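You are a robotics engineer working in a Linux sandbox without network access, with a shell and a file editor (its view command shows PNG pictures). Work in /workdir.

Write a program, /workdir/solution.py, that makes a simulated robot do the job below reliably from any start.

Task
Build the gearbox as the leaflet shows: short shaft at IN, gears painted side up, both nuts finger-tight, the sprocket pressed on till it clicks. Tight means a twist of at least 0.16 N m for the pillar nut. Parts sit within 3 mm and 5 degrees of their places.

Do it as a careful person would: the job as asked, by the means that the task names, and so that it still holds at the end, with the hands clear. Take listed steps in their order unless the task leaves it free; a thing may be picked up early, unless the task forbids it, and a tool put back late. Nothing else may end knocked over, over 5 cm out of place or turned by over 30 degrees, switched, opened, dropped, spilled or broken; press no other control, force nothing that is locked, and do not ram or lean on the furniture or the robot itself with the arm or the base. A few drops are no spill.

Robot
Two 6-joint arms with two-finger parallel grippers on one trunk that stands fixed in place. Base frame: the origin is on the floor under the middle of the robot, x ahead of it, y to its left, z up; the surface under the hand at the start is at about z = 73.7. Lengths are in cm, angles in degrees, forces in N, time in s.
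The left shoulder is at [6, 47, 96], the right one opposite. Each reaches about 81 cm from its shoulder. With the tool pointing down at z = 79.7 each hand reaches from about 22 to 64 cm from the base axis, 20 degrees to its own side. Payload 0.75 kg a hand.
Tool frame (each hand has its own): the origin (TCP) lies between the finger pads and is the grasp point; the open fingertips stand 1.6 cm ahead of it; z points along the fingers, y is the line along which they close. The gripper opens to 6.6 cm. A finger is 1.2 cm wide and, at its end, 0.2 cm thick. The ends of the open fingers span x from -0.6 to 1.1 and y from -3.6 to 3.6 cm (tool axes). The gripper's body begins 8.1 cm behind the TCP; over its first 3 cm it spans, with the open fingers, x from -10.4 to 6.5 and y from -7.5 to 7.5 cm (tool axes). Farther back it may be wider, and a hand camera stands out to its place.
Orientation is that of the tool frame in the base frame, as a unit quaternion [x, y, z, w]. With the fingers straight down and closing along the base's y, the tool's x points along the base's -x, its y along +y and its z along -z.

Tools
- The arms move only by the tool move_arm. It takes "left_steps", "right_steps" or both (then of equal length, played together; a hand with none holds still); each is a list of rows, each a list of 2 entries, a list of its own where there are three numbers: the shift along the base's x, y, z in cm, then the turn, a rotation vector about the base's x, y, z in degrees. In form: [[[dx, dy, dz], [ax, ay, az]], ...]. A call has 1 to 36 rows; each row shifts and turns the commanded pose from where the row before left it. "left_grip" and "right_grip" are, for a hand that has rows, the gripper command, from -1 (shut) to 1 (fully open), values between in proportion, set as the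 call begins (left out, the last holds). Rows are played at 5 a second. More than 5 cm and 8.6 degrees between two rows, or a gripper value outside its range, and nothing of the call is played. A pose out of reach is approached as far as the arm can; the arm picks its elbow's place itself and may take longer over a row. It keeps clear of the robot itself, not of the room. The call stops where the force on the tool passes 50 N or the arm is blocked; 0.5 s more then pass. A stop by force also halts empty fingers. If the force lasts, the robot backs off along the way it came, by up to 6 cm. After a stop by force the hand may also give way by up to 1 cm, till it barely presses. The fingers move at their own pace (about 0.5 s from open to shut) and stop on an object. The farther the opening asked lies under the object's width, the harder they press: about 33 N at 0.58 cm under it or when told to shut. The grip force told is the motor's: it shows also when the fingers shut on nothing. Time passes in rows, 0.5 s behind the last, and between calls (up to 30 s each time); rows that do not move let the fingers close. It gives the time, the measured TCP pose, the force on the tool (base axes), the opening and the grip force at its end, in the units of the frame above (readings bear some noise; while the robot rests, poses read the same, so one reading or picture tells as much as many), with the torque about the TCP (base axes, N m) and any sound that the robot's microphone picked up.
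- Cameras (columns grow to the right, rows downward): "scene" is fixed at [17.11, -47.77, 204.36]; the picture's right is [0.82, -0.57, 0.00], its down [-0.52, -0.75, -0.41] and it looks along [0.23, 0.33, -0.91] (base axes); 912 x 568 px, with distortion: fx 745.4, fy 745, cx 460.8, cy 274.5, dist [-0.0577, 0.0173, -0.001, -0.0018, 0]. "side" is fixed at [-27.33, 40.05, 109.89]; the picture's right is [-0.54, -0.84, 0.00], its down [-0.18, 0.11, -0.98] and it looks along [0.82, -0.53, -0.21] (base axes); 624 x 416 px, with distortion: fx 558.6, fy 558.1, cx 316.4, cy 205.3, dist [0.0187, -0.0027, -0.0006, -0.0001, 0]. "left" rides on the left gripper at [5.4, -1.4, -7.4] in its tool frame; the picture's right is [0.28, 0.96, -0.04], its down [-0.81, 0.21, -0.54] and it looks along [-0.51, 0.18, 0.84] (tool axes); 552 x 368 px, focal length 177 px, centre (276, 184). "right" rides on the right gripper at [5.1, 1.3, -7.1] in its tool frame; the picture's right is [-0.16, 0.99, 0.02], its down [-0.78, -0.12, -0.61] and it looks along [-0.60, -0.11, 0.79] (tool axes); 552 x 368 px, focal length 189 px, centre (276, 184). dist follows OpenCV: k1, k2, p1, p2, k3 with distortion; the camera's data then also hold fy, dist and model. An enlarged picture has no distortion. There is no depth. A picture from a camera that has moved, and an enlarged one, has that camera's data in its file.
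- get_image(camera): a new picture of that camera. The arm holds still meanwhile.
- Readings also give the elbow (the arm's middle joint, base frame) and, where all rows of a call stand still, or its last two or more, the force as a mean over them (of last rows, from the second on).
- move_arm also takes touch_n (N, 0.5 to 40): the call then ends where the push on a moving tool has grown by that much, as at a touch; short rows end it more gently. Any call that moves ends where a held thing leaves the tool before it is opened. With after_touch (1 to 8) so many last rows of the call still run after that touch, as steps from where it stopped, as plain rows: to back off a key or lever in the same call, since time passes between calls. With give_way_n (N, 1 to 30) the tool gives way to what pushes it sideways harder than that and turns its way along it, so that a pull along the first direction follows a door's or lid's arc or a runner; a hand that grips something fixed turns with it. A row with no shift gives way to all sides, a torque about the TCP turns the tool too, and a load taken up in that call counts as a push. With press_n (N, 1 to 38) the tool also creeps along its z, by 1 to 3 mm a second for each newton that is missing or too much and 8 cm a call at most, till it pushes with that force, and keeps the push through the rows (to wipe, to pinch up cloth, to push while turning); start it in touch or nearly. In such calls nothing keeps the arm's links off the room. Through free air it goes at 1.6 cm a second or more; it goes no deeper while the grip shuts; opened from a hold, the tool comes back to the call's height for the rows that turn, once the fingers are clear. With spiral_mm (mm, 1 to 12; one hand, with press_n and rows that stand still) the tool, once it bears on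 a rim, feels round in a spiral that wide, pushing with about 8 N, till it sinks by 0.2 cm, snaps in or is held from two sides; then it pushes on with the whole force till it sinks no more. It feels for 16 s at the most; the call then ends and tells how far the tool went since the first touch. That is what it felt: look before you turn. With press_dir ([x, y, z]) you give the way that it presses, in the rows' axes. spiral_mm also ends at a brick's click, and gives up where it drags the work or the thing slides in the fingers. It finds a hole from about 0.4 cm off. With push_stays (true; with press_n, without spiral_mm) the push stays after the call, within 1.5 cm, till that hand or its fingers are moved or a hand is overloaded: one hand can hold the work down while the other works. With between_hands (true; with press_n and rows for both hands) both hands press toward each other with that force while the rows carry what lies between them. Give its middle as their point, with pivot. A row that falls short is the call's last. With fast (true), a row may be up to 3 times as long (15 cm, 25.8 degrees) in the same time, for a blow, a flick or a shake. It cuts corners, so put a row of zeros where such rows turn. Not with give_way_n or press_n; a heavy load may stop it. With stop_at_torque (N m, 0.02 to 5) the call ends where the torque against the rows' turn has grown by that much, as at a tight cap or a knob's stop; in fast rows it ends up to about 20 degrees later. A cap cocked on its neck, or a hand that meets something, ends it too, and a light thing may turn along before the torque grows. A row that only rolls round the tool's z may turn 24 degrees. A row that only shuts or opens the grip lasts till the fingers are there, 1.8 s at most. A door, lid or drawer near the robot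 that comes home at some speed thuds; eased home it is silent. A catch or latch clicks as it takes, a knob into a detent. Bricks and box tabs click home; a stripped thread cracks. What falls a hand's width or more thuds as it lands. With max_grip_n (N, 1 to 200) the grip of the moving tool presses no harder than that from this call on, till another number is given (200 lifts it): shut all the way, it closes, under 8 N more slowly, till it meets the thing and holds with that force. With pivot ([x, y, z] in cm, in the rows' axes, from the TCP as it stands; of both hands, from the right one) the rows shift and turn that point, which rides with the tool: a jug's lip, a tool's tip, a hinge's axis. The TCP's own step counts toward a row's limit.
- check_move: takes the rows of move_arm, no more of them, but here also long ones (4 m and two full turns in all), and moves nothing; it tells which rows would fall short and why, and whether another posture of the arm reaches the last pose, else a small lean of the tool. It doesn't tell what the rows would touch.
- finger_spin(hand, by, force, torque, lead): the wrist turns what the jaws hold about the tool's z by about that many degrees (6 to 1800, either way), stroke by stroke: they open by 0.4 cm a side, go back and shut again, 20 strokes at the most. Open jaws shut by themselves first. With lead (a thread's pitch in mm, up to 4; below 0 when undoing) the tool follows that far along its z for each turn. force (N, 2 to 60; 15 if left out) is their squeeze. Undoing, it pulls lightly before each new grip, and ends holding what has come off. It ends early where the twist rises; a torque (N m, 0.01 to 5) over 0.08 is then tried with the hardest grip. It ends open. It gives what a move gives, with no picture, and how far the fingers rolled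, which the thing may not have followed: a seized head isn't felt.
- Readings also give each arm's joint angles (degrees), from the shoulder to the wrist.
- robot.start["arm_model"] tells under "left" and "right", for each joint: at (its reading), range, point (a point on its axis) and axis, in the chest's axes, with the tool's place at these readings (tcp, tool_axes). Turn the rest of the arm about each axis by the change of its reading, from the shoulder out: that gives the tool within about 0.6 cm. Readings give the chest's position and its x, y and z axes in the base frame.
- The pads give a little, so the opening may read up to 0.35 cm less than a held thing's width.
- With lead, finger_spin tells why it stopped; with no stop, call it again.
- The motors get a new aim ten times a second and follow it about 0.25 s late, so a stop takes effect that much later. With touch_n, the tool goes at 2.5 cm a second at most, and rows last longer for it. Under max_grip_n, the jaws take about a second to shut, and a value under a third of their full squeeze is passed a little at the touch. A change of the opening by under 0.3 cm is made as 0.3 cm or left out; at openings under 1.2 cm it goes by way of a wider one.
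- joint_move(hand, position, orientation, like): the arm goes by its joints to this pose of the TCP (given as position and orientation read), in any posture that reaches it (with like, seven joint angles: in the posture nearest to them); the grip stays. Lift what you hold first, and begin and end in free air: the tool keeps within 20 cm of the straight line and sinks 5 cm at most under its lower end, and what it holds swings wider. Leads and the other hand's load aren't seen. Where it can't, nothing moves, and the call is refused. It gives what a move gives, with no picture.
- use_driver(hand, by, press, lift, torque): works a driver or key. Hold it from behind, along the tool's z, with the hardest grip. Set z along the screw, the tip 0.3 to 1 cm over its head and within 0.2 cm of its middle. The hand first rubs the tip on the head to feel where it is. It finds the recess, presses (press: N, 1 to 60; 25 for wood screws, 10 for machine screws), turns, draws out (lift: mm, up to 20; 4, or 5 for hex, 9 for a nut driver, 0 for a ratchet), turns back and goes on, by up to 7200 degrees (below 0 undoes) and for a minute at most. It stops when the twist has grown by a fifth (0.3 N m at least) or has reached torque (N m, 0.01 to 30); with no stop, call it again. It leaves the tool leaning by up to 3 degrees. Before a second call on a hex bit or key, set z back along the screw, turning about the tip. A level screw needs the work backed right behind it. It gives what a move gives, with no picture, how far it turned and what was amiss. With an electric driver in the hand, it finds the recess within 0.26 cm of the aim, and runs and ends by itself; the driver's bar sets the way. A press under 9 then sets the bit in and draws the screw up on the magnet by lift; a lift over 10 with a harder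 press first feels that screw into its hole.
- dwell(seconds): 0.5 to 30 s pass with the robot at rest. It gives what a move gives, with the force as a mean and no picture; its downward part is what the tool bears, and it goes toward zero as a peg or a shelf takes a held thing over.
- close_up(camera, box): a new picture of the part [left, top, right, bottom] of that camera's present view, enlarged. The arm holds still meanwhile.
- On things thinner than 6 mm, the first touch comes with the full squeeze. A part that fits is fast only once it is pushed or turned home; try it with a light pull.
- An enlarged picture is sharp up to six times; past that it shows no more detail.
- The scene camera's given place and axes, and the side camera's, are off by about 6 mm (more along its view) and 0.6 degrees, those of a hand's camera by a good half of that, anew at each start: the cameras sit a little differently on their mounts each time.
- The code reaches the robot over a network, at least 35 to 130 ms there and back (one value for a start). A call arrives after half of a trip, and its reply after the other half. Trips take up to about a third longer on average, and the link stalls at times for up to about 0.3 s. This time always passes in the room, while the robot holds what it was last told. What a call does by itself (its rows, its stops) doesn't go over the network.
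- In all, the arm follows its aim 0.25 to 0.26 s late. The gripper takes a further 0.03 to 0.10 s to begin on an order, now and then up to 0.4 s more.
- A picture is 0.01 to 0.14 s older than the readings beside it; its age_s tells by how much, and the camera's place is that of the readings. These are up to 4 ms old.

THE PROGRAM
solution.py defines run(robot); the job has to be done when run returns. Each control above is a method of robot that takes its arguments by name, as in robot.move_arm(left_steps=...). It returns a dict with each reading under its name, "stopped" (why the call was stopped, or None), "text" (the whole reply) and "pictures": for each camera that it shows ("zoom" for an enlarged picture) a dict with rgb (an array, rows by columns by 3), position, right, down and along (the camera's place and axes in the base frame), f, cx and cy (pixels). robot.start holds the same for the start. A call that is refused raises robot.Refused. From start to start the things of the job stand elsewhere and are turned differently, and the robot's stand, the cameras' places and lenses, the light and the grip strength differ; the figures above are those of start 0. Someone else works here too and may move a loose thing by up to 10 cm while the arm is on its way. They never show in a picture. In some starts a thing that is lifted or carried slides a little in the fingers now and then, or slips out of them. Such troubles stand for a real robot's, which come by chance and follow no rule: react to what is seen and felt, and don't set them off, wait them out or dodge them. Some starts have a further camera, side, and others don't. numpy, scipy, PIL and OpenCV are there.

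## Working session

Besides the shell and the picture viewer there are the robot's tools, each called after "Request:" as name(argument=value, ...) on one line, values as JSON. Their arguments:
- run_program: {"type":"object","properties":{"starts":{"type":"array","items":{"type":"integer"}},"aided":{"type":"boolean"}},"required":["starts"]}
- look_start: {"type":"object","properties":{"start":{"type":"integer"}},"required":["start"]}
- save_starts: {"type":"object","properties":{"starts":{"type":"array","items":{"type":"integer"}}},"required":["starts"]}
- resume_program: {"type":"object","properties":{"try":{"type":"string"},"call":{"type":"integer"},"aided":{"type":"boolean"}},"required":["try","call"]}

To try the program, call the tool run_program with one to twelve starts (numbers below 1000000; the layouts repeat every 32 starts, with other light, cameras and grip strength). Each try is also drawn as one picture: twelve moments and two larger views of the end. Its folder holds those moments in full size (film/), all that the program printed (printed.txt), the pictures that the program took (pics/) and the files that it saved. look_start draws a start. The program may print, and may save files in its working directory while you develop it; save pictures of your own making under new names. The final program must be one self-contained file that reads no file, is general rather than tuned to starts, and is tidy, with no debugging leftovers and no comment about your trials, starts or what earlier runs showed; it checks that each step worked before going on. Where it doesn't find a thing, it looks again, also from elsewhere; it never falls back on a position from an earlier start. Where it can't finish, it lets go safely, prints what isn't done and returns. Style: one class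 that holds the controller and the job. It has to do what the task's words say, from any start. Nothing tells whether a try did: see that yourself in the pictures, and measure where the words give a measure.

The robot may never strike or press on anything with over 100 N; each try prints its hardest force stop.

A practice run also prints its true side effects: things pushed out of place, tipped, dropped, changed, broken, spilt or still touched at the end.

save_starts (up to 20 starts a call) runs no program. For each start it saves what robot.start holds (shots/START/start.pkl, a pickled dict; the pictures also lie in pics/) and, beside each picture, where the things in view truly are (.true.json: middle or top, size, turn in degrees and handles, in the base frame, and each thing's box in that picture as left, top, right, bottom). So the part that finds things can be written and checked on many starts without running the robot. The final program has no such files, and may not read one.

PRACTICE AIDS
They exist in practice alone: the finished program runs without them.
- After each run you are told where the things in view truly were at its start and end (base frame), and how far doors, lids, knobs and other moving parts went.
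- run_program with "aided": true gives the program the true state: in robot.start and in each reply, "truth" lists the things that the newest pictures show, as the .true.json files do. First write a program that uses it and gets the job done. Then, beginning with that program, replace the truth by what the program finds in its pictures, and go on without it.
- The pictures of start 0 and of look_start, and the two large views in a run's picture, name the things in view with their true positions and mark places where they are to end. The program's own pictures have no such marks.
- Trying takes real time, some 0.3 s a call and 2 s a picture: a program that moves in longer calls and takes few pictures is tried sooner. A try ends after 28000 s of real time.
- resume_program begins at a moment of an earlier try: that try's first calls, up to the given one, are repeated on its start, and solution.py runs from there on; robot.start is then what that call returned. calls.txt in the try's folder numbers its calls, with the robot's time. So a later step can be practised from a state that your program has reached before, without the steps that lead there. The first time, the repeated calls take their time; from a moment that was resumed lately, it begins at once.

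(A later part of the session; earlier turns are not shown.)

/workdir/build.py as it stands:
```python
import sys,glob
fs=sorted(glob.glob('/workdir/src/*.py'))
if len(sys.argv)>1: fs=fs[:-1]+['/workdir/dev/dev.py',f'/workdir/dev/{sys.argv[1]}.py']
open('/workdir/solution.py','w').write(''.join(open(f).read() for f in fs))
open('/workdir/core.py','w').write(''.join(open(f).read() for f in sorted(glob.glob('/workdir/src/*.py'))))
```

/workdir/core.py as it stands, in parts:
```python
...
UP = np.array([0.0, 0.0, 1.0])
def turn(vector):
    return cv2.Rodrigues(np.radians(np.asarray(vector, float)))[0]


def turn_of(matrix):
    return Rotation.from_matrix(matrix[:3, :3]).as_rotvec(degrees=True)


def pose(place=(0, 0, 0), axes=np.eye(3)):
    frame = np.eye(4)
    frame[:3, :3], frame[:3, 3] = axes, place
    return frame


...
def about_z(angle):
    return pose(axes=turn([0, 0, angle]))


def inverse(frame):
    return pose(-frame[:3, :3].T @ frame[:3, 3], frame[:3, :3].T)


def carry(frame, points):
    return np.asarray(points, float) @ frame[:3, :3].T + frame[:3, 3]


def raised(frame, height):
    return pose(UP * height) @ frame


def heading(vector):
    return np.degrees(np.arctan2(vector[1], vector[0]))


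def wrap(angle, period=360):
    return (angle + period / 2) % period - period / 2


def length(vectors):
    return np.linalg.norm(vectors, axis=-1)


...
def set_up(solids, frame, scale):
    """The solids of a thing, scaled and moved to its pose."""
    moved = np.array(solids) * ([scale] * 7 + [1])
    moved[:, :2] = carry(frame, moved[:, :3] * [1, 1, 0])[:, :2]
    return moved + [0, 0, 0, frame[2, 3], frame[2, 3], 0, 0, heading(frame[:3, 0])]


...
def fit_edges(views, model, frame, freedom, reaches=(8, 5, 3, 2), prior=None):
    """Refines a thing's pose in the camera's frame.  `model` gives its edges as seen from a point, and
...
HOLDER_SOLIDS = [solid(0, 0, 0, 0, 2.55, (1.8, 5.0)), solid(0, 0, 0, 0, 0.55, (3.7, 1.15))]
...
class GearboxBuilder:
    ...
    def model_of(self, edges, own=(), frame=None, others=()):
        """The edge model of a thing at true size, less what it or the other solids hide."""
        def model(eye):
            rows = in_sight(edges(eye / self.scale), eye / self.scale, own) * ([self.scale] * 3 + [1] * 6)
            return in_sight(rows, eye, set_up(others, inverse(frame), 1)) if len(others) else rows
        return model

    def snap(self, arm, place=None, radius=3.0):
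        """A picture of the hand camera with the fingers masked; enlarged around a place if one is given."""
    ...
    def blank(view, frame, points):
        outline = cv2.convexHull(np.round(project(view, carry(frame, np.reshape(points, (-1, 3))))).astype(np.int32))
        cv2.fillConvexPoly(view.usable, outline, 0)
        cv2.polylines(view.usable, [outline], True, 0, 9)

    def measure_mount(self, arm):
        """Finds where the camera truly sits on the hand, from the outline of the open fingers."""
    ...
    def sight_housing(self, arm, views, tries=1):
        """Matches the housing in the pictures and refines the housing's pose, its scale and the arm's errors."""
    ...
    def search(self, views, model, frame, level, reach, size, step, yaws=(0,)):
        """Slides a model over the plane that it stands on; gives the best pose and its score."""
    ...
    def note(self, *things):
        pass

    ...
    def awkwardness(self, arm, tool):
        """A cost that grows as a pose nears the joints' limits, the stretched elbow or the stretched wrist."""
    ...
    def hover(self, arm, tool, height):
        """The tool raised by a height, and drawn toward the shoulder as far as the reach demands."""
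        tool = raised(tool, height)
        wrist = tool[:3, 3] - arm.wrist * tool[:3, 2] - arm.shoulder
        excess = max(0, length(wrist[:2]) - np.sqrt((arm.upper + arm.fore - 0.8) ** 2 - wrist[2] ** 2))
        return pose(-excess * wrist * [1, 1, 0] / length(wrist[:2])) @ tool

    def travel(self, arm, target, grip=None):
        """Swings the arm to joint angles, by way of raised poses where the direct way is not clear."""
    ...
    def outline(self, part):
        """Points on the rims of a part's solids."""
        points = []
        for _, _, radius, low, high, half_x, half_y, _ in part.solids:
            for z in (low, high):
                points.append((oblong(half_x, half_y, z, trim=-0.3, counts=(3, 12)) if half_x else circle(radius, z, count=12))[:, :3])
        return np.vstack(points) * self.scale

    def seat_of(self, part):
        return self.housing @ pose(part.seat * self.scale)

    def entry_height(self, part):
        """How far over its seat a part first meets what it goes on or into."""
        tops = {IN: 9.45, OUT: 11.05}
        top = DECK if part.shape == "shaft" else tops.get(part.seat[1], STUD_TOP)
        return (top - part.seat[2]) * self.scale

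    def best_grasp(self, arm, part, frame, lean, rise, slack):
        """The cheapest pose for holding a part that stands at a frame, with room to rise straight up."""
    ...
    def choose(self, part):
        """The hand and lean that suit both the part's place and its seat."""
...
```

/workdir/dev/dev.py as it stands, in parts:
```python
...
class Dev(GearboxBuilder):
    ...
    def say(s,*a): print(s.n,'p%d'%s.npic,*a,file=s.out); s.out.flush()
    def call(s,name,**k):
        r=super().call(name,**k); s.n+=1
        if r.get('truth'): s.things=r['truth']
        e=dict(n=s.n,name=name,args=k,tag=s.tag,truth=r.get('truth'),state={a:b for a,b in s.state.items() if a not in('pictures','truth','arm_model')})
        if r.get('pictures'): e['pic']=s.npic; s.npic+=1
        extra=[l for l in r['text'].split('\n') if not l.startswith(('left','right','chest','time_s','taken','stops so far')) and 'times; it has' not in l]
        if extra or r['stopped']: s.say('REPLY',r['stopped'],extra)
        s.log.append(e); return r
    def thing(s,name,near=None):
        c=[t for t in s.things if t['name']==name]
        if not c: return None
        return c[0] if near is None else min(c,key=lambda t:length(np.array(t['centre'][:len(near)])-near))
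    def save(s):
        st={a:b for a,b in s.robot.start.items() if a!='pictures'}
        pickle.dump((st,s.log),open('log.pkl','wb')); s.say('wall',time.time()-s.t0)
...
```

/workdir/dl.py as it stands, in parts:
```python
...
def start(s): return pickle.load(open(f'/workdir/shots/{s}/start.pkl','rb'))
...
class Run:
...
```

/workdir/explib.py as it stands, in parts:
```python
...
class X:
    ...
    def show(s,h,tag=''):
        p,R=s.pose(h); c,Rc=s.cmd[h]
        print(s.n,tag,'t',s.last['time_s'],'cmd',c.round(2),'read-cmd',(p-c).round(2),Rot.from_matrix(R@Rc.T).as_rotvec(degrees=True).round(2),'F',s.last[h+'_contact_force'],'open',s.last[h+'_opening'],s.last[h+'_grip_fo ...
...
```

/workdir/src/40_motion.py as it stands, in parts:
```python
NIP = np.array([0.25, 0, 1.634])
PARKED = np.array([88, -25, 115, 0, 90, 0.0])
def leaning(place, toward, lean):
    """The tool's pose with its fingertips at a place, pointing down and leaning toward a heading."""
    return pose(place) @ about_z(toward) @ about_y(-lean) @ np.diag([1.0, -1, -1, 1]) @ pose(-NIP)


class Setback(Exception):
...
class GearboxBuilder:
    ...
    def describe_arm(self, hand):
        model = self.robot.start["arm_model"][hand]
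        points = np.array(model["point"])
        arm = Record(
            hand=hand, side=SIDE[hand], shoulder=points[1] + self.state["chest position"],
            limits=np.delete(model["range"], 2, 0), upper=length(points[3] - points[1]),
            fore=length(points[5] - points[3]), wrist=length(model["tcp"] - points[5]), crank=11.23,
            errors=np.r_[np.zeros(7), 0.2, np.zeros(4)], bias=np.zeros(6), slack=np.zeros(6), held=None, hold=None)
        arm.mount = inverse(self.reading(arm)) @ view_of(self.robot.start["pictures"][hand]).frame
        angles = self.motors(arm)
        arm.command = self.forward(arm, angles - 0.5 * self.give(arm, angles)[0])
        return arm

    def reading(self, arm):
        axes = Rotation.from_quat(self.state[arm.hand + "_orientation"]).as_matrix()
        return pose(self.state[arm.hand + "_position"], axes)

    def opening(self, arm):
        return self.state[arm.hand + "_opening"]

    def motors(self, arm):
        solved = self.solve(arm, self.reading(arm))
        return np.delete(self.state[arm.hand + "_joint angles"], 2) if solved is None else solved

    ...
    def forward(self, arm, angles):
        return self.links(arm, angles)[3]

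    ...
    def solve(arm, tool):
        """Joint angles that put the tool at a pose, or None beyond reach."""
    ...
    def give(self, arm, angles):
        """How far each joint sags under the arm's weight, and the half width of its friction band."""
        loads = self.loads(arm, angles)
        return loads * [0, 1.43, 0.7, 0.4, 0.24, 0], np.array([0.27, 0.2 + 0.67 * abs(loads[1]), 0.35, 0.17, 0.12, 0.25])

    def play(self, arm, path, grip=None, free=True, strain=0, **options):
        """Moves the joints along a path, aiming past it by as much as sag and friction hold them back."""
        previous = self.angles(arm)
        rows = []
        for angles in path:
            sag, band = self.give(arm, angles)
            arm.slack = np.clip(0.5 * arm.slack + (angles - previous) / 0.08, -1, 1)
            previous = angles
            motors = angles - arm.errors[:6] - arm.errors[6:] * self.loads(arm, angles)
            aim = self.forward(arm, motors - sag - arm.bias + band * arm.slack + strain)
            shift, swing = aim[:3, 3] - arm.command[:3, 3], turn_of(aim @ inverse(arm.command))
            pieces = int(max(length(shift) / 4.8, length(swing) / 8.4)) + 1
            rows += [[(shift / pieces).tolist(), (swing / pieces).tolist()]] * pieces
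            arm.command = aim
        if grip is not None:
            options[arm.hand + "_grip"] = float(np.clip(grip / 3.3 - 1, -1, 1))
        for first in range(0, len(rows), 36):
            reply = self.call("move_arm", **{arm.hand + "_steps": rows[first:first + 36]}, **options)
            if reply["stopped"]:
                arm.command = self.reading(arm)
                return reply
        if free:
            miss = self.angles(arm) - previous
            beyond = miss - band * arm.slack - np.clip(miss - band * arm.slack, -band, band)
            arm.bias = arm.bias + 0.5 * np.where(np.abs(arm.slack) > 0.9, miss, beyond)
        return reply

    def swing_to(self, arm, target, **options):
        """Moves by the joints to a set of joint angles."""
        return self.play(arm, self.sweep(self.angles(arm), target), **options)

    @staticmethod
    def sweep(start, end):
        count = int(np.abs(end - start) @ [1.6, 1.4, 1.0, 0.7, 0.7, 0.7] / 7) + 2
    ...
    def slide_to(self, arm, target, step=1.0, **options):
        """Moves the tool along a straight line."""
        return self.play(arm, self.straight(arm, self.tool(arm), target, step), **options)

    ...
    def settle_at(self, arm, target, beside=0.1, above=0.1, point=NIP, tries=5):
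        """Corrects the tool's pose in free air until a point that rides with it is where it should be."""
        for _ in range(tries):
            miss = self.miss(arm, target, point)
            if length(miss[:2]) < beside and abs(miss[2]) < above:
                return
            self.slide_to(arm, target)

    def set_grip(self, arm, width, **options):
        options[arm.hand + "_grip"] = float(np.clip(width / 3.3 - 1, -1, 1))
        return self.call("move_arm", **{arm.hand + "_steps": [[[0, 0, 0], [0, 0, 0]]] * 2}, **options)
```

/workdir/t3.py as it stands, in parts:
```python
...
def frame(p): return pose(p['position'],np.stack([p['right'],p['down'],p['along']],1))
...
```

```bash
cd /workdir && ls src dev && wc -l src/*
```

```text
dev:
collect.py
dev.py
fingers.py

src:
10_head.py
20_math.py
25_edges.py
30_models.py
40_motion.py
45_sight.py
50_plan.py
99_tail.py
   17 src/10_head.py
   53 src/20_math.py
  202 src/25_edges.py
  112 src/30_models.py
  174 src/40_motion.py
  115 src/45_sight.py
   96 src/50_plan.py
    3 src/99_tail.py
  772 total
```

```bash
cd /workdir && cat > src/60_hand.py <<'EOF'
    # ------------------------------------------------------------------ handling

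    def calibrate(self, arm):
        """Looks at the housing from several postures to learn the arm's errors."""
        outward = heading(self.housing[:3, 3] - arm.shoulder)
        mounted, sightings = False, 0
        for toward, lean, x, y, z in ((-35, 30, -6, 6, 16), (-75, 35, -9, 3, 20), (-25, 25, 2, 8, 15), (-30, 40, -5, -6, 15),
                                      (30, 30, -2, 0, 15), (70, 35, -8, 8, 18)):
            place = carry(self.housing, [x, arm.side * y, 0])
            tool = self.hover(arm, leaning(place, outward + arm.side * toward, lean), z)
            if self.awkwardness(arm, tool) == np.inf:
                continue
            self.travel(arm, self.solve(arm, tool), grip=6.6)
            mounted = mounted or self.measure_mount(arm)
            if mounted:
                views = [self.snap(arm), self.snap(arm, carry(self.housing, UP * 3), 10)]
                sightings += self.sight_housing(arm, views, tries=2)
        if sightings < 3:
            raise Setback(f"the {arm.hand} hand's camera does not find the housing")

    def look(self, arm, place, radius):
        """Takes a wide and an enlarged picture, and refreshes the calibration with them."""
        views = [self.snap(arm), self.snap(arm, place, radius)]
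        if arm.held:
            self.check_hold(arm, views)
        free = [Record(**{**vars(view), "usable": view.usable.copy()}) for view in views]
        for view in free if arm.held else ():
            self.blank(view, inverse(arm.mount) @ arm.hold, self.outline(arm.held))
        self.sight_housing(arm, free)
        return views

    def size_of(self, part):
        return length(self.outline(part)[:, :2]).max()

    def spot(self, arm, part, reach):
        """Finds a standing part within some reach of where it is thought to be."""
        level, size = part.height * self.scale, self.size_of(part)
        views = self.look(arm, carry(part.frame, UP * level), size + reach + 0.3)
        camera = self.tool(arm) @ arm.mount
        model = self.model_of(part.edges, part.solids)
        yaws = np.arange(-6, 7, 2) if part.shape == "plate" else np.arange(0, part.period or 1, 4)
        guess, score = self.search(views, model, inverse(camera) @ part.frame, level, reach, size + 1, 0.05, yaws)
        fit = fit_edges(views[1:], model, guess, [1, 1, 0.001, 0.001, 0.001, 5], (4, 3, 2))
        self.note("spot", part.name, "%.2f %.2f" % (score, fit.support), fit.count, (camera @ fit.frame)[:3, 3], (camera @ fit.frame - part.frame)[:3, 3])
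        part.frame = camera @ fit.frame
        return score

    def check_hold(self, arm, views):
        part = arm.held
        guess = inverse(arm.mount) @ arm.hold
        fit = fit_edges(views, self.model_of(part.edges, part.solids), guess, [0.3, 0.3, 0.3, 3, 3, 5], (10, 7, 4, 3, 2))
        change = inverse(guess) @ fit.frame
        arm.hold = arm.mount @ fit.frame
        now = self.tool(arm) @ arm.hold
        self.note("hold", "%.2f" % fit.support, fit.count, change[:3, 3], turn_of(change), "sd", np.sqrt(np.diag(fit.spread))[3:5], "mid", carry(now, UP * part.height * self.scale / 2), "tilt", np.degrees(now[:2, 2]))
        return fit.support

    def grasp_for(self, part, grasp, lean):
        toward = heading(grasp[:3, 0])
        if part.shape == "plate":
            toward += wrap(heading(part.frame[:3, 1]) - toward, 180)
        return leaning(carry(part.frame, UP * part.nip * self.scale), toward, lean)

    def take(self, part, plan):
        arm = plan.arm
        self.travel(arm, self.solve(arm, self.hover(arm, plan.grasp, 14 - part.nip)), grip=6.6)
        self.spot(arm, part, 1.5)
        grasp = self.grasp_for(part, plan.grasp, plan.lean)
        self.slide_to(arm, raised(grasp, 2.6), 1.5, grip=part.width * self.scale + 1.2)
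        self.spot(arm, part, 0.6)
        grasp = self.grasp_for(part, plan.grasp, plan.lean)
        self.settle_at(arm, raised(grasp, 2.3), 0.2, 0.5)
        self.slide_to(arm, grasp, 0.5)
        self.settle_at(arm, grasp, 0.15, 0.1)
        self.note("at grasp", self.miss(arm, grasp), arm.bias)
        self.set_grip(arm, 0)
        arm.held, part.stage = part, "held"
        arm.hold = inverse(self.tool(arm)) @ part.frame
        arm.hold[1, 3] -= carry(arm.hold, UP * part.nip * self.scale)[1]
        self.note("gripped", self.opening(arm), part.width * self.scale)
        self.slide_to(arm, raised(self.tool(arm), 3), 0.5)
        self.look(arm, carry(self.tool(arm) @ arm.hold, UP * part.height), self.size_of(part) + 0.8)
        self.slide_to(arm, self.hover(arm, grasp, 14), 1.5)

    def tool_for(self, arm, frame, toward):
        """The tool's pose that stands the held part at a frame, turned about its axis to suit a heading."""
        tool = frame @ inverse(arm.hold)
        spin = wrap(toward - heading(tool[:3, 0]))
        if arm.held.shape == "plate":
            spin = 180 * round(spin / 180)
        return frame @ about_z(spin) @ inverse(arm.hold)

    def present(self, arm, lean):
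        """Brings the held part over its seat and lines it up; gives the heading of the tool."""
        part = arm.held
        entry = self.entry_height(part)
        toward = heading(self.best_grasp(arm, part, self.seat_of(part), lean, entry + 1, 0.6)[1][:3, 0])
        seated = self.tool_for(arm, self.seat_of(part), toward)
        self.travel(arm, self.solve(arm, self.hover(arm, seated, 14 - part.seat[2])))
        for height in (1.2, 0.35):
            self.slide_to(arm, raised(seated, entry + height), 1.0 if height > 1 else 0.3)
            self.look(arm, carry(self.tool(arm) @ arm.hold, UP * part.height), self.size_of(part) + 1.5)
            seated = self.tool_for(arm, self.seat_of(part), toward)
            self.note("over", self.miss(arm, raised(seated, entry + height), arm.hold[:3, 3]), arm.bias)
        self.settle_at(arm, raised(seated, entry + 0.25), 0.05, 0.2, arm.hold[:3, 3], 8)
        self.note("lined", self.miss(arm, raised(seated, entry), arm.hold[:3, 3]), turn_of(self.tool(arm) @ inverse(seated)))
        return seated

    def lower(self, arm, seated):
        entry = self.entry_height(arm.held)
        self.slide_to(arm, raised(seated, entry - 0.7), 0.2, free=False)
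        miss = self.miss(arm, raised(seated, entry - 0.7), arm.hold[:3, 3])
        self.note("entered", miss, self.state[arm.hand + "_contact_force"])
        if miss[2] > 0.35:
            return False
        self.slide_to(arm, seated, 0.4, free=False)
        self.note("down", self.miss(arm, seated, arm.hold[:3, 3]), self.state[arm.hand + "_contact_force"])
        return True

    def let_go(self, arm):
        part = arm.held
        self.set_grip(arm, part.width * self.scale + 0.6)
        arm.held, part.stage, part.frame = None, "fitted", self.seat_of(part)
        tool = self.tool(arm)
        self.slide_to(arm, raised(tool, self.entry_height(part) + 1), 0.7, free=False)
        self.slide_to(arm, self.hover(arm, tool, self.housing[2, 3] + 14 - carry(tool, NIP)[2]), 1.5)

EOF
cat >> dev/dev.py <<'EOF'
HC={0:(53.17,-2.23),1:(48.39,-19.34),5:(43.59,-.76),8:(50.55,-8.44),10:(48.06,.83),14:(52.01,2.95),18:(51.35,0),2:(45.4,12.6),3:(52.7,-3.6),4:(47.2,-1.4),6:(47.7,2),7:(46.1,2.9),9:(47.9,-1.7),11:(45,8.5),12:(42.6,13.4),13:(45.8,-13),15:(47.9,-10.6),16:(52,-6),17:(52.6,13),19:(50.3,-4.8)}
NM={'bearing':'ball bearing','plate':'bearing plate','nut':'pillar nut','sprocket':'chain sprocket'}
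def setup(g,T,hc):
    pl=[t for t in T if t['name']=='bearing plate'][0]; z=pl['foot_top_z'][0]; sh=[t for t in T if t['name'] in('short shaft','long shaft')]
    g.housing=pose([*hc,z])@about_z(sh[0]['yaw']+90); T=list(T)
    for p in g.parts:
        c=[t for t in T if t['name']==NM.get(p.name,p.name)]
        if p.name in('nut','bearing'): c.sort(key=lambda t:-t['centre'][1])
        if c: T.remove(c[0]); p.frame=pose([*c[0]['centre'][:2],c[0]['foot_top_z'][0]])@about_z(c[0]['yaw']+90)
    g.fixtures=[set_up(HOLDER_SOLIDS,pose([*np.mean([t['centre'][:2] for t in sh],0),z],g.housing[:3,:3]),g.scale)]
Dev.note=Dev.say
def peek(s,part,tag=''):
    """side camera zoom on a place + truth of the part"""
    arm=[a for a in s.arms if a.held is part]; F=s.tool(arm[0])@arm[0].hold if arm else part.frame; P=carry(F,UP*part.height/2)
    p=s.robot.start['pictures']['side']; d=P-p['position']; u=p['cx']+p['f']*(d@p['right'])/(d@p['along']); v=p['cy']+p['f']*(d@p['down'])/(d@p['along'])
    s.tag=('peek',part.name,tag); s.call('close_up',camera='side',box=[int(u-52),int(v-35),int(u+52),int(v+35)]); s.tag=''
    t=s.thing(NM.get(part.name,part.name),P); s.say('TRUE',tag,t and {k:t[k] for k in t if k not in('name','box','size')})
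Dev.peek=peek
EOF
cat > dev/phys1.py <<'EOF'
def run(robot):
    x=Dev(robot); setup(x,robot.start['truth'],HC[0])
    try:
        for a in x.arms: x.swing_to(a,PARKED)
        for a in x.arms[::-1]:
            x.calibrate(a); x.say(a.errors)
            if a.side<0: x.travel(a,PARKED)
        cur=x.arms[0]
        for p in x.parts: p.frame[2,3]=x.housing[2,3]+(.42 if p.shape=='shaft' else 0)
        for p in x.parts[:5]:
            o=x.choose(p); x.say('=====',p.name,o.arm.hand,o.lean)
            if o.arm is not cur: x.travel(cur,PARKED); cur=o.arm
            x.take(p,o); seated=x.present(cur,o.lean); x.peek(p,'lined')
            ok=x.lower(cur,seated); x.peek(p,'lowered')
            if not ok: break
            x.let_go(cur); x.peek(p,'left')
    except Exception: traceback.print_exc()
    x.save()
EOF
python3 build.py phys1
```

```text
(no output)
```

Request:
run_program(starts=[0], aided=true)

```text
start 0: the program ran to its end; ended at 143 s after 80 calls; force stops 0; side effects: gear input is still touched; picture: runs/010_start0/film.png
truly, at the start (base frame, cm): short shaft middle [57.1, 19.8, 78.1], turned -83.0 degrees; long shaft middle [57.8, 14.6, 78.9], turned -83.0 degrees; small red gear middle [55.0, 10.4, 74.4], turned 148.0 degrees; large red gear middle [38.1, -11.3, 74.4], turned -75.0 degrees; large yellow gear middle [45.5, 12.2, 74.4], turned 136.0 degrees; small yellow gear middle [45.2, -13.9, 74.4], turned -45.0 degrees; small blue gear middle [62.2, -22.5, 74.4], turned -50.0 degrees; large blue gear middle [44.7, -24.5, 74.4], turned -99.0 degrees; ball bearing middle [51.4, 17.2, 74.4], turned 104.0 degrees; ball bearing middle [53.8, -30.3, 74.4], turned 38.0 degrees; bearing plate middle [39.6, 3.8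, 74.3], turned -81.0 degrees; pillar nut middle [59.9, -16.9, 74.4], turned 128.0 degrees; pillar nut middle [44.4, 1.1, 74.4], turned 175.0 degrees; chain sprocket middle [33.0, 6.0, 74.4], turned 137.0 degrees; oil pipe middle [43.1, -43.2, 76.8], turned -83.0 degrees; tappet bucket middle [47.7, -41.4, 75.1], turned -36.0 degrees
truly, at the end (base frame, cm): short shaft middle [52.6, -0.1, 80.5], turned -30.0 degrees; long shaft middle [57.8, 14.6, 78.9], turned -83.0 degrees; small red gear middle [55.0, 10.4, 74.4], turned 148.0 degrees; large red gear middle [38.1, -11.3, 74.4], turned -75.0 degrees; large yellow gear middle [45.5, 12.2, 74.4], turned 136.0 degrees; small yellow gear middle [45.2, -13.9, 74.4], turned -45.0 degrees; small blue gear middle [62.2, -22.5, 74.4], turned -50.0 degrees; large blue gear middle [44.7, -24.5, 74.4], turned -99.0 degrees; ball bearing middle [51.4, 17.2, 74.4], turned 104.0 degrees; ball bearing middle [53.8, -30.3, 74.4], turned 38.0 degrees; bearing plate middle [39.6, 3.8, 74.3], turned -81.0 degrees; pillar nut middle [59.9, -16.9, 74.4], turned 128.0 degrees; pillar nut middle [44.4, 1.1, 74.4], turned 175.0 degrees; chain sprocket middle [33.0, 6.0, 74.4], turned 137.0 degrees; gearbox leaflet middle [76.8, 8.3, 86.3], turned -80.0 degrees; tappet bucket middle [56.5, -35.2, 75.1], turned -34.0 degrees
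```

```bash
cd /workdir && cat runs/010_start0/printed.txt; cut -c1-200 runs/010_start0/out.txt | head -150
```

```text
2 p0 travel right 1 6.1 48
6 p2 mount right 0.9459459459459459 [-0.07 -0.09  0.45]
8 p4 housing right 0.91 672 [ 0.23  0.4  -0.98] [-0.84  0.25  0.43]
8 p4 learn 0.8 [53.17 -2.23 73.7 ] 0.9650
8 p4 travel right 1 6.6 15
11 p6 housing right 0.84 442 [-0.01  0.    0.01] [ 0.32 -0.17  0.03]
11 p6 learn 2.5 [53.18 -1.98 73.38] 0.9606
11 p6 travel right 1 4.9 12
14 p8 housing right 0.85 851 [-0.03  0.08 -0.03] [0.18 0.09 0.15]
14 p8 learn 0.8 [53.24 -2.   73.67] 0.9419
14 p8 travel right 1 5.0 11
17 p10 housing right 0.88 413 [-0.05  0.1  -0.01] [-0.03 -0.01 -0.06]
17 p10 learn 1.6 [53.22 -2.05 73.82] 0.9410
17 p10 travel right 1 5.8 38
21 p12 housing right 0.89 752 [-0.02  0.06 -0.11] [-0.1   0.32 -0.4 ]
21 p12 learn 5.5 [53.15 -2.05 73.75] 0.9455
21 p12 travel right 1 5.9 14
24 p14 housing right 0.85 535 [-0.07  0.08  0.11] [ 0.01 -0.2   0.18]
24 p14 learn 3.7 [53.23 -2.04 73.55] 0.9455
24 p14 [-0.09 -0.17  0.28  0.13 -1.1   1.36  0.    0.08 -0.07 -0.16 -0.29  0.  ]
24 p14 travel right 1 8.9 41
26 p14 travel left 1 6.2 50
30 p16 mount left 0.9577464788732394 [-0.02 -0.12 -0.1 ]
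32 p18 housing left 0.86 686 [ 0.19 -0.06 -1.08] [ 3.11 -1.41  1.55]
32 p18 learn 6.2 [53.17 -2.09 73.71] 0.9431
32 p18 travel left 1 6.9 18
35 p20 housing left 0.85 473 [ 0.07 -0.07  0.01] [ 0.44 -0.21  0.31]
35 p20 learn 0.8 [53.16 -2.12 73.73] 0.9428
35 p20 travel left 1 5.0 15
38 p22 housing left 0.86 852 [-0.02  0.08 -0.04] [0.13 0.09 0.07]
38 p22 learn 1.2 [53.19 -2.16 73.73] 0.9426
38 p22 travel left 1 5.0 9
41 p24 housing left 0.88 457 [ 0.08 -0.01  0.  ] [ 0.33 -0.    0.15]
41 p24 learn 2.6 [53.15 -2.16 73.77] 0.9424
41 p24 travel left 1 5.1 37
45 p26 housing left 0.90 680 [ 0.03  0.03 -0.04] [0.2  0.02 0.3 ]
45 p26 learn 2.1 [53.16 -2.21 73.77] 0.9421
45 p26 travel left 1 6.5 17
48 p28 housing left 0.77 773 [ 0.13 -0.08  0.01] [-0.02  0.14  0.03]
48 p28 learn 1.9 [53.17 -2.23 73.73] 0.9419
48 p28 [-1.25 -0.42  0.05  3.66 -0.48 -1.09  0.    0.16  0.01 -0.04 -0.05  0.  ]
48 p28 ===== short shaft left 30
48 p28 travel left 1 3.9 43
52 p30 housing left 0.80 274 [-0.08  0.   -0.02] [ 0.04 -0.19  0.12]
52 p30 learn 1.8 [53.14 -2.22 73.76] 0.9420
52 p30 spot short shaft 0.72 0.87 113 [57.39 19.64 74.18] [ 0.29 -0.16  0.  ]
55 p32 housing left 0.80 192 [-0.04  0.05 -0.05] [ 0.15  0.   -0.14]
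55 p32 learn 0.7 [53.13 -2.24 73.76] 0.9414
55 p32 spot short shaft 0.77 0.83 112 [57.38 19.64 74.18] [-0.   -0.01  0.  ]
56 p32 at grasp [0.06 0.04 0.04] [ 0.12 -0.45 -0.64 -0.78  0.03  0.7 ]
57 p32 gripped 1.02 1.1298988026252383
60 p34 hold 0.72 69 [-0.12 -0.2   0.  ] [-1.34  0.7  -0.  ] sd [0.22 0.55] mid [57.14 19.7  80.83] tilt [0.87 1.24]
60 p34 housing left 0.82 194 [0.02 0.02 0.01] [ 0.13  0.08 -0.08]
60 p34 learn 0.3 [53.12 -2.23 73.77] 0.9416
61 p34 travel left 1 3.5 48
66 p36 hold 0.89 66 [ 0.2  -0.07 -0.05] [-0.51 -1.45  0.  ] sd [0.16 0.25] mid [52.65 -0.19 81.78] tilt [-0.49 -1.46]
66 p36 housing left 0.92 340 [ 0.07  0.04 -0.04] [ 0.05 -0.09  0.15]
66 p36 learn 3.0 [53.13 -2.23 73.77] 0.9417
66 p36 over [-0.22  0.15 -0.16] [ 0.21  0.98 -2.58 -0.24  2.   -0.41]
69 p38 hold 0.90 67 [ 0.01 -0.01  0.  ] [-0.06 -0.07  0.  ] sd [0.19 0.31] mid [52.6  -0.06 80.83] tilt [ 0.62 -0.47]
69 p38 housing left 0.91 336 [ 0.03 -0.02 -0.02] [-0.09 -0.04  0.02]
69 p38 learn 0.6 [53.13 -2.24 73.75] 0.9418
69 p38 over [-0.33  0.26 -0.26] [ 0.22  0.97 -2.46 -0.12  2.3  -0.35]
77 p38 lined [-0.05  0.04  0.13] [-0.05  0.09  0.11]
78 p39 TRUE lined {'centre': [52.6, 0.0, 81.0], 'yaw': -30.0, 'tilt': 0, 'foot_top_z': [77.0, 85.0]}
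79 p39 entered [0.05 0.02 0.35] [0.5, -0.4, 0.8]
80 p40 TRUE lowered {'centre': [52.6, -0.1, 80.5], 'yaw': -30.0, 'tilt': 0, 'foot_top_z': [76.5, 84.5]}
80 p40 wall 96.74914574623108
```

```bash
cd /workdir
cat > t15.py <<'EOF'
from cal import *
import sys
r=Run(sys.argv[1]); r.start['pictures']=start(0)['pictures']; g=GearboxBuilder(Record(start=r.start)); a=g.arms[0]; h='left'
print(a.command[:3,3]-g.reading(a)[:3,3],turn_of(a.command@np.diag([-1.,1,-1,1])))
C=a.command.copy(); qp=g.motors(a); qcp=g.solve(a,C)
for e in r.log:
    if e['name']!='move_arm' or h+'_steps' not in e['args']: continue
    for d,w in e['args'][h+'_steps']: C=pose(C[:3,3]+d,turn(w)@C[:3,:3])
    g.state=e['state']; q=g.motors(a); qc=g.solve(a,C)
    print(e['n'],len(e['args'][h+'_steps']),'q3 %.0f'%q[2],'dcmd',qc-qcp,'dq',q-qp,'lag',q-qc-g.give(a,q)[0]); qp,qcp=q,qc
EOF
python3 t15.py 010 | tail -22
```

```text
43 16 q3 35 dcmd [   2.61   -0.07   -1.63  -18.66    5.95 -120.83] dq [   2.78    0.2    -4.42  -18.98    7.76 -121.1 ] lag [-0.28  0.6  -3.34  0.47  2.52 -0.6 ]
46 17 q3 57 dcmd [  7.42 -12.24  20.47 -16.73  14.48  49.98] dq [  7.37 -12.13  22.14 -16.32  12.66  49.08] lag [-0.32  0.85 -1.62  0.77  0.79 -1.5 ]
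49 36 q3 72 dcmd [-35.35  -4.9   13.52  55.05 -19.38 167.45] dq [-34.66  -5.51  14.63  53.5  -19.96 168.83] lag [ 0.37  0.31 -0.51 -0.46  0.16 -0.13]
50 7 q3 74 dcmd [-6.75 -0.97  2.54 10.53 -3.64 32.68] dq [-6.67 -0.8   2.21  9.65 -3.31 33.22] lag [ 0.46  0.48 -0.84 -1.29  0.49  0.42]
53 3 q3 75 dcmd [ 0.08  6.07  0.53  2.77 -4.6  -4.88] dq [ 0.02  4.25  1.36  3.06 -5.36 -4.11] lag [ 0.4  -1.36  0.02 -1.01 -0.27  1.19]
56 5 q3 75 dcmd [ 0.08  2.7   0.14  1.63 -2.16 -2.8 ] dq [-0.03  2.74 -0.08  1.55 -1.94 -2.81] lag [ 0.29 -1.32 -0.19 -1.09 -0.04  1.17]
57 2 q3 75 dcmd [0. 0. 0. 0. 0. 0.] dq [ 0.01  0.02  0.03  0.02 -0.05 -0.02] lag [ 0.31 -1.31 -0.16 -1.07 -0.09  1.15]
58 7 q3 75 dcmd [ 0.19 -4.49 -0.88 -2.18  3.21  3.39] dq [-0.05 -2.89 -0.28 -1.71  2.94  2.63] lag [ 0.07  0.3   0.42 -0.6  -0.37  0.39]
61 8 q3 65 dcmd [ -0.1   -6.8  -10.02  -4.64  14.88   8.99] dq [  0.02  -6.42 -10.26  -4.73  15.34   8.94] lag [ 0.19  0.69  0.13 -0.68  0.08  0.34]
62 36 q3 38 dcmd [  23.35   14.69  -23.99  -31.28    3.39 -200.87] dq [  22.99   14.46  -26.38  -29.88    5.43 -201.42] lag [-0.16  0.31 -2.28  0.53  2.09 -0.21]
63 12 q3 28 dcmd [  7.67   4.32  -8.   -10.42   1.08 -66.77] dq [  7.86   5.26  -9.94 -11.04   2.01 -66.92] lag [ 0.03  1.21 -4.22 -0.16  3.01 -0.36]
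64 10 q3 48 dcmd [ -0.48   0.67  17.96  -2.64 -18.1    6.28] dq [ -0.1   -0.36  19.09  -2.26 -18.58   5.55] lag [ 0.4   0.18 -3.09  0.23  2.54 -1.08]
67 3 q3 49 dcmd [-0.77  0.25  0.86  2.2  -1.77 -1.66] dq [-0.67  0.16  1.27  1.77 -1.58 -0.63] lag [ 0.5   0.1  -2.68 -0.18  2.72 -0.05]
70 1 q3 49 dcmd [-0.05  0.11 -0.85 -0.34 -0.37 -0.14] dq [-0.2   0.03 -0.06  0.14 -0.91 -0.51] lag [ 0.35  0.02 -1.89  0.3   2.18 -0.42]
71 1 q3 49 dcmd [ 0.61  0.04 -0.11 -0.13  0.36  0.66] dq [ 0.15  0.06 -0.14 -0.08  0.29  0.24] lag [-0.11  0.04 -1.92  0.35  2.11 -0.83]
72 1 q3 48 dcmd [-0.18 -0.16 -0.04 -0.09 -0.16  0.04] dq [ 0.06  0.02 -0.16 -0.32 -0.42  0.23] lag [ 0.14  0.22 -2.04  0.13  1.85 -0.64]
73 1 q3 49 dcmd [-0.3  -0.35  0.57  0.41  0.25 -0.58] dq [-0.03 -0.16  0.34  0.03  0.29 -0.15] lag [ 0.41  0.42 -2.27 -0.25  1.89 -0.21]
74 1 q3 49 dcmd [-0.06  0.52 -0.53  0.05  0.04  0.11] dq [ 0.02 -0.02  0.    0.16  0.19  0.04] lag [ 0.49 -0.12 -1.73 -0.14  2.04 -0.29]
75 1 q3 48 dcmd [-0.04  0.09 -0.13 -0.23 -0.28 -0.05] dq [-0.09  0.18 -0.32  0.09  0.13 -0.15] lag [ 0.44 -0.03 -1.92  0.17  2.45 -0.38]
76 1 q3 49 dcmd [ 0.22 -0.52  0.45 -0.14 -0.13  0.43] dq [-0.06 -0.03  0.27 -0.07 -0.77  0.08] lag [ 0.16  0.46 -2.1   0.25  1.8  -0.73]
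77 1 q3 49 dcmd [ 0.3   0.03 -0.42 -0.04  0.51 -0.03] dq [ 0.06 -0.05  0.13 -0.06  0.3   0.19] lag [-0.08  0.39 -1.55  0.23  1.6  -0.52]
79 5 q3 49 dcmd [-0.21  1.15  1.11 -0.25 -1.32  0.44] dq [ 0.14  0.28  0.55 -0.78 -1.    0.74] lag [ 0.26 -0.49 -2.1  -0.31  1.92 -0.23]
```

```bash
cd /workdir && python3 - <<'EOF'
s=open('src/40_motion.py').read()
s=s.replace('''        angles = self.motors(arm)
        arm.command = self.forward(arm, angles - 0.5 * self.give(arm, angles)[0])
        return arm
''','''        arm.command = self.reading(arm)
        return arm

    def start_arm(self, arm):
        """Folds the arm out of the scene camera's view with a move that also sets its commanded pose."""
        parked = self.forward(arm, PARKED)
        try:
            reply = self.call("joint_move", hand=arm.hand, position=parked[:3, 3].tolist(), like=np.insert(PARKED, 2, 0).tolist(),
                              orientation=Rotation.from_matrix(parked[:3, :3]).as_quat().tolist())
            arm.command = self.reading(arm) if reply["stopped"] else parked
        except self.robot.Refused:
            self.note("refused")
            self.swing_to(arm, PARKED)
''')
open('src/40_motion.py','w').write(s)
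s=open('src/60_hand.py').read()
s=s.replace("0.05, 0.2, arm.hold[:3, 3], 8)","0.1, 0.25, arm.hold[:3, 3], 3)").replace("entry - 0.7","entry - 1.0").replace("miss[2] > 0.35","miss[2] > 0.55")
open('src/60_hand.py','w').write(s)
EOF
sed -i 's/x.swing_to(a,PARKED)/x.start_arm(a)/; s/x.parts\[:5\]/x.parts[:11]/' dev/phys1.py; python3 build.py phys1
cat > show.sh <<'EOF'
#!/bin/bash
# show.sh RUNPREFIX [grep -v pattern]
for d in /workdir/runs/$1*; do echo "## $d"; cat $d/printed.txt; grep -Ev " (${2:-learn|housing|travel|mount}) " $d/out.txt | sed 's/  */ /g; s/\[ /[/g; s/ \]/]/g' | cut -c1-170; done
EOF
chmod +x show.sh
```

```text
(no output)
```

Request:
run_program(starts=[0], aided=true)

```text
start 0: the program ran to its end; ended at 564 s after 358 calls; force stops 0; side effects: gear bearing1 is still touched; picture: runs/011_start0/film.png
truly, at the start (base frame, cm): short shaft middle [57.1, 19.8, 78.1], turned -83.0 degrees; long shaft middle [57.8, 14.6, 78.9], turned -83.0 degrees; small red gear middle [55.0, 10.4, 74.4], turned 148.0 degrees; large red gear middle [38.1, -11.3, 74.4], turned -75.0 degrees; large yellow gear middle [45.5, 12.2, 74.4], turned 136.0 degrees; small yellow gear middle [45.2, -13.9, 74.4], turned -45.0 degrees; small blue gear middle [62.2, -22.5, 74.4], turned -50.0 degrees; large blue gear middle [44.7, -24.5, 74.4], turned -99.0 degrees; ball bearing middle [51.4, 17.2, 74.4], turned 104.0 degrees; ball bearing middle [53.8, -30.3, 74.4], turned 38.0 degrees; bearing plate middle [39.6, 3.8, 74.3], turned -81.0 degrees; pillar nut middle [59.9, -16.9, 74.4], turned 128.0 degrees; pillar nut middle [44.4, 1.1, 74.4], turned 175.0 degrees; chain sprocket middle [33.0, 6.0, 74.4], turned 137.0 degrees; oil pipe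 middle [43.1, -43.2, 76.8], turned -83.0 degrees; tappet bucket middle [47.7, -41.4, 75.1], turned -36.0 degrees
truly, at the end (base frame, cm): short shaft middle [52.6, -0.1, 78.7], turned -30.0 degrees; long shaft middle [53.2, -4.0, 79.4], turned -75.0 degrees; small red gear middle [52.6, -0.1, 77.7], turned 90.0 degrees; large red gear middle [53.2, -4.0, 77.7], turned 29.0 degrees; large yellow gear middle [52.6, -0.1, 79.0], turned 170.0 degrees; small yellow gear middle [53.2, -4.0, 79.0], turned 65.0 degrees; small blue gear middle [52.6, -0.1, 80.4], turned -23.0 degrees; large blue gear middle [53.2, -3.9, 80.4], turned -122.0 degrees; ball bearing middle [52.6, -0.1, 82.5], turned 69.0 degrees; ball bearing middle [53.3, -3.9, 84.4], turned -31.0 degrees; bearing plate middle [39.6, 3.8, 74.3], turned -81.0 degrees; pillar nut middle [59.9, -16.9, 74.4], turned 128.0 degrees; pillar nut middle [44.4, 1.1, 74.4], turned 175.0 degrees; chain sprocket middle [33.0, 6.0, 74.4], turned 137.0 degrees; gearbox leaflet middle [76.8, 8.3, 86.3], turned -80.0 degrees; tappet bucket middle [56.5, -35.2, 75.1], turned -34.0 degrees
```

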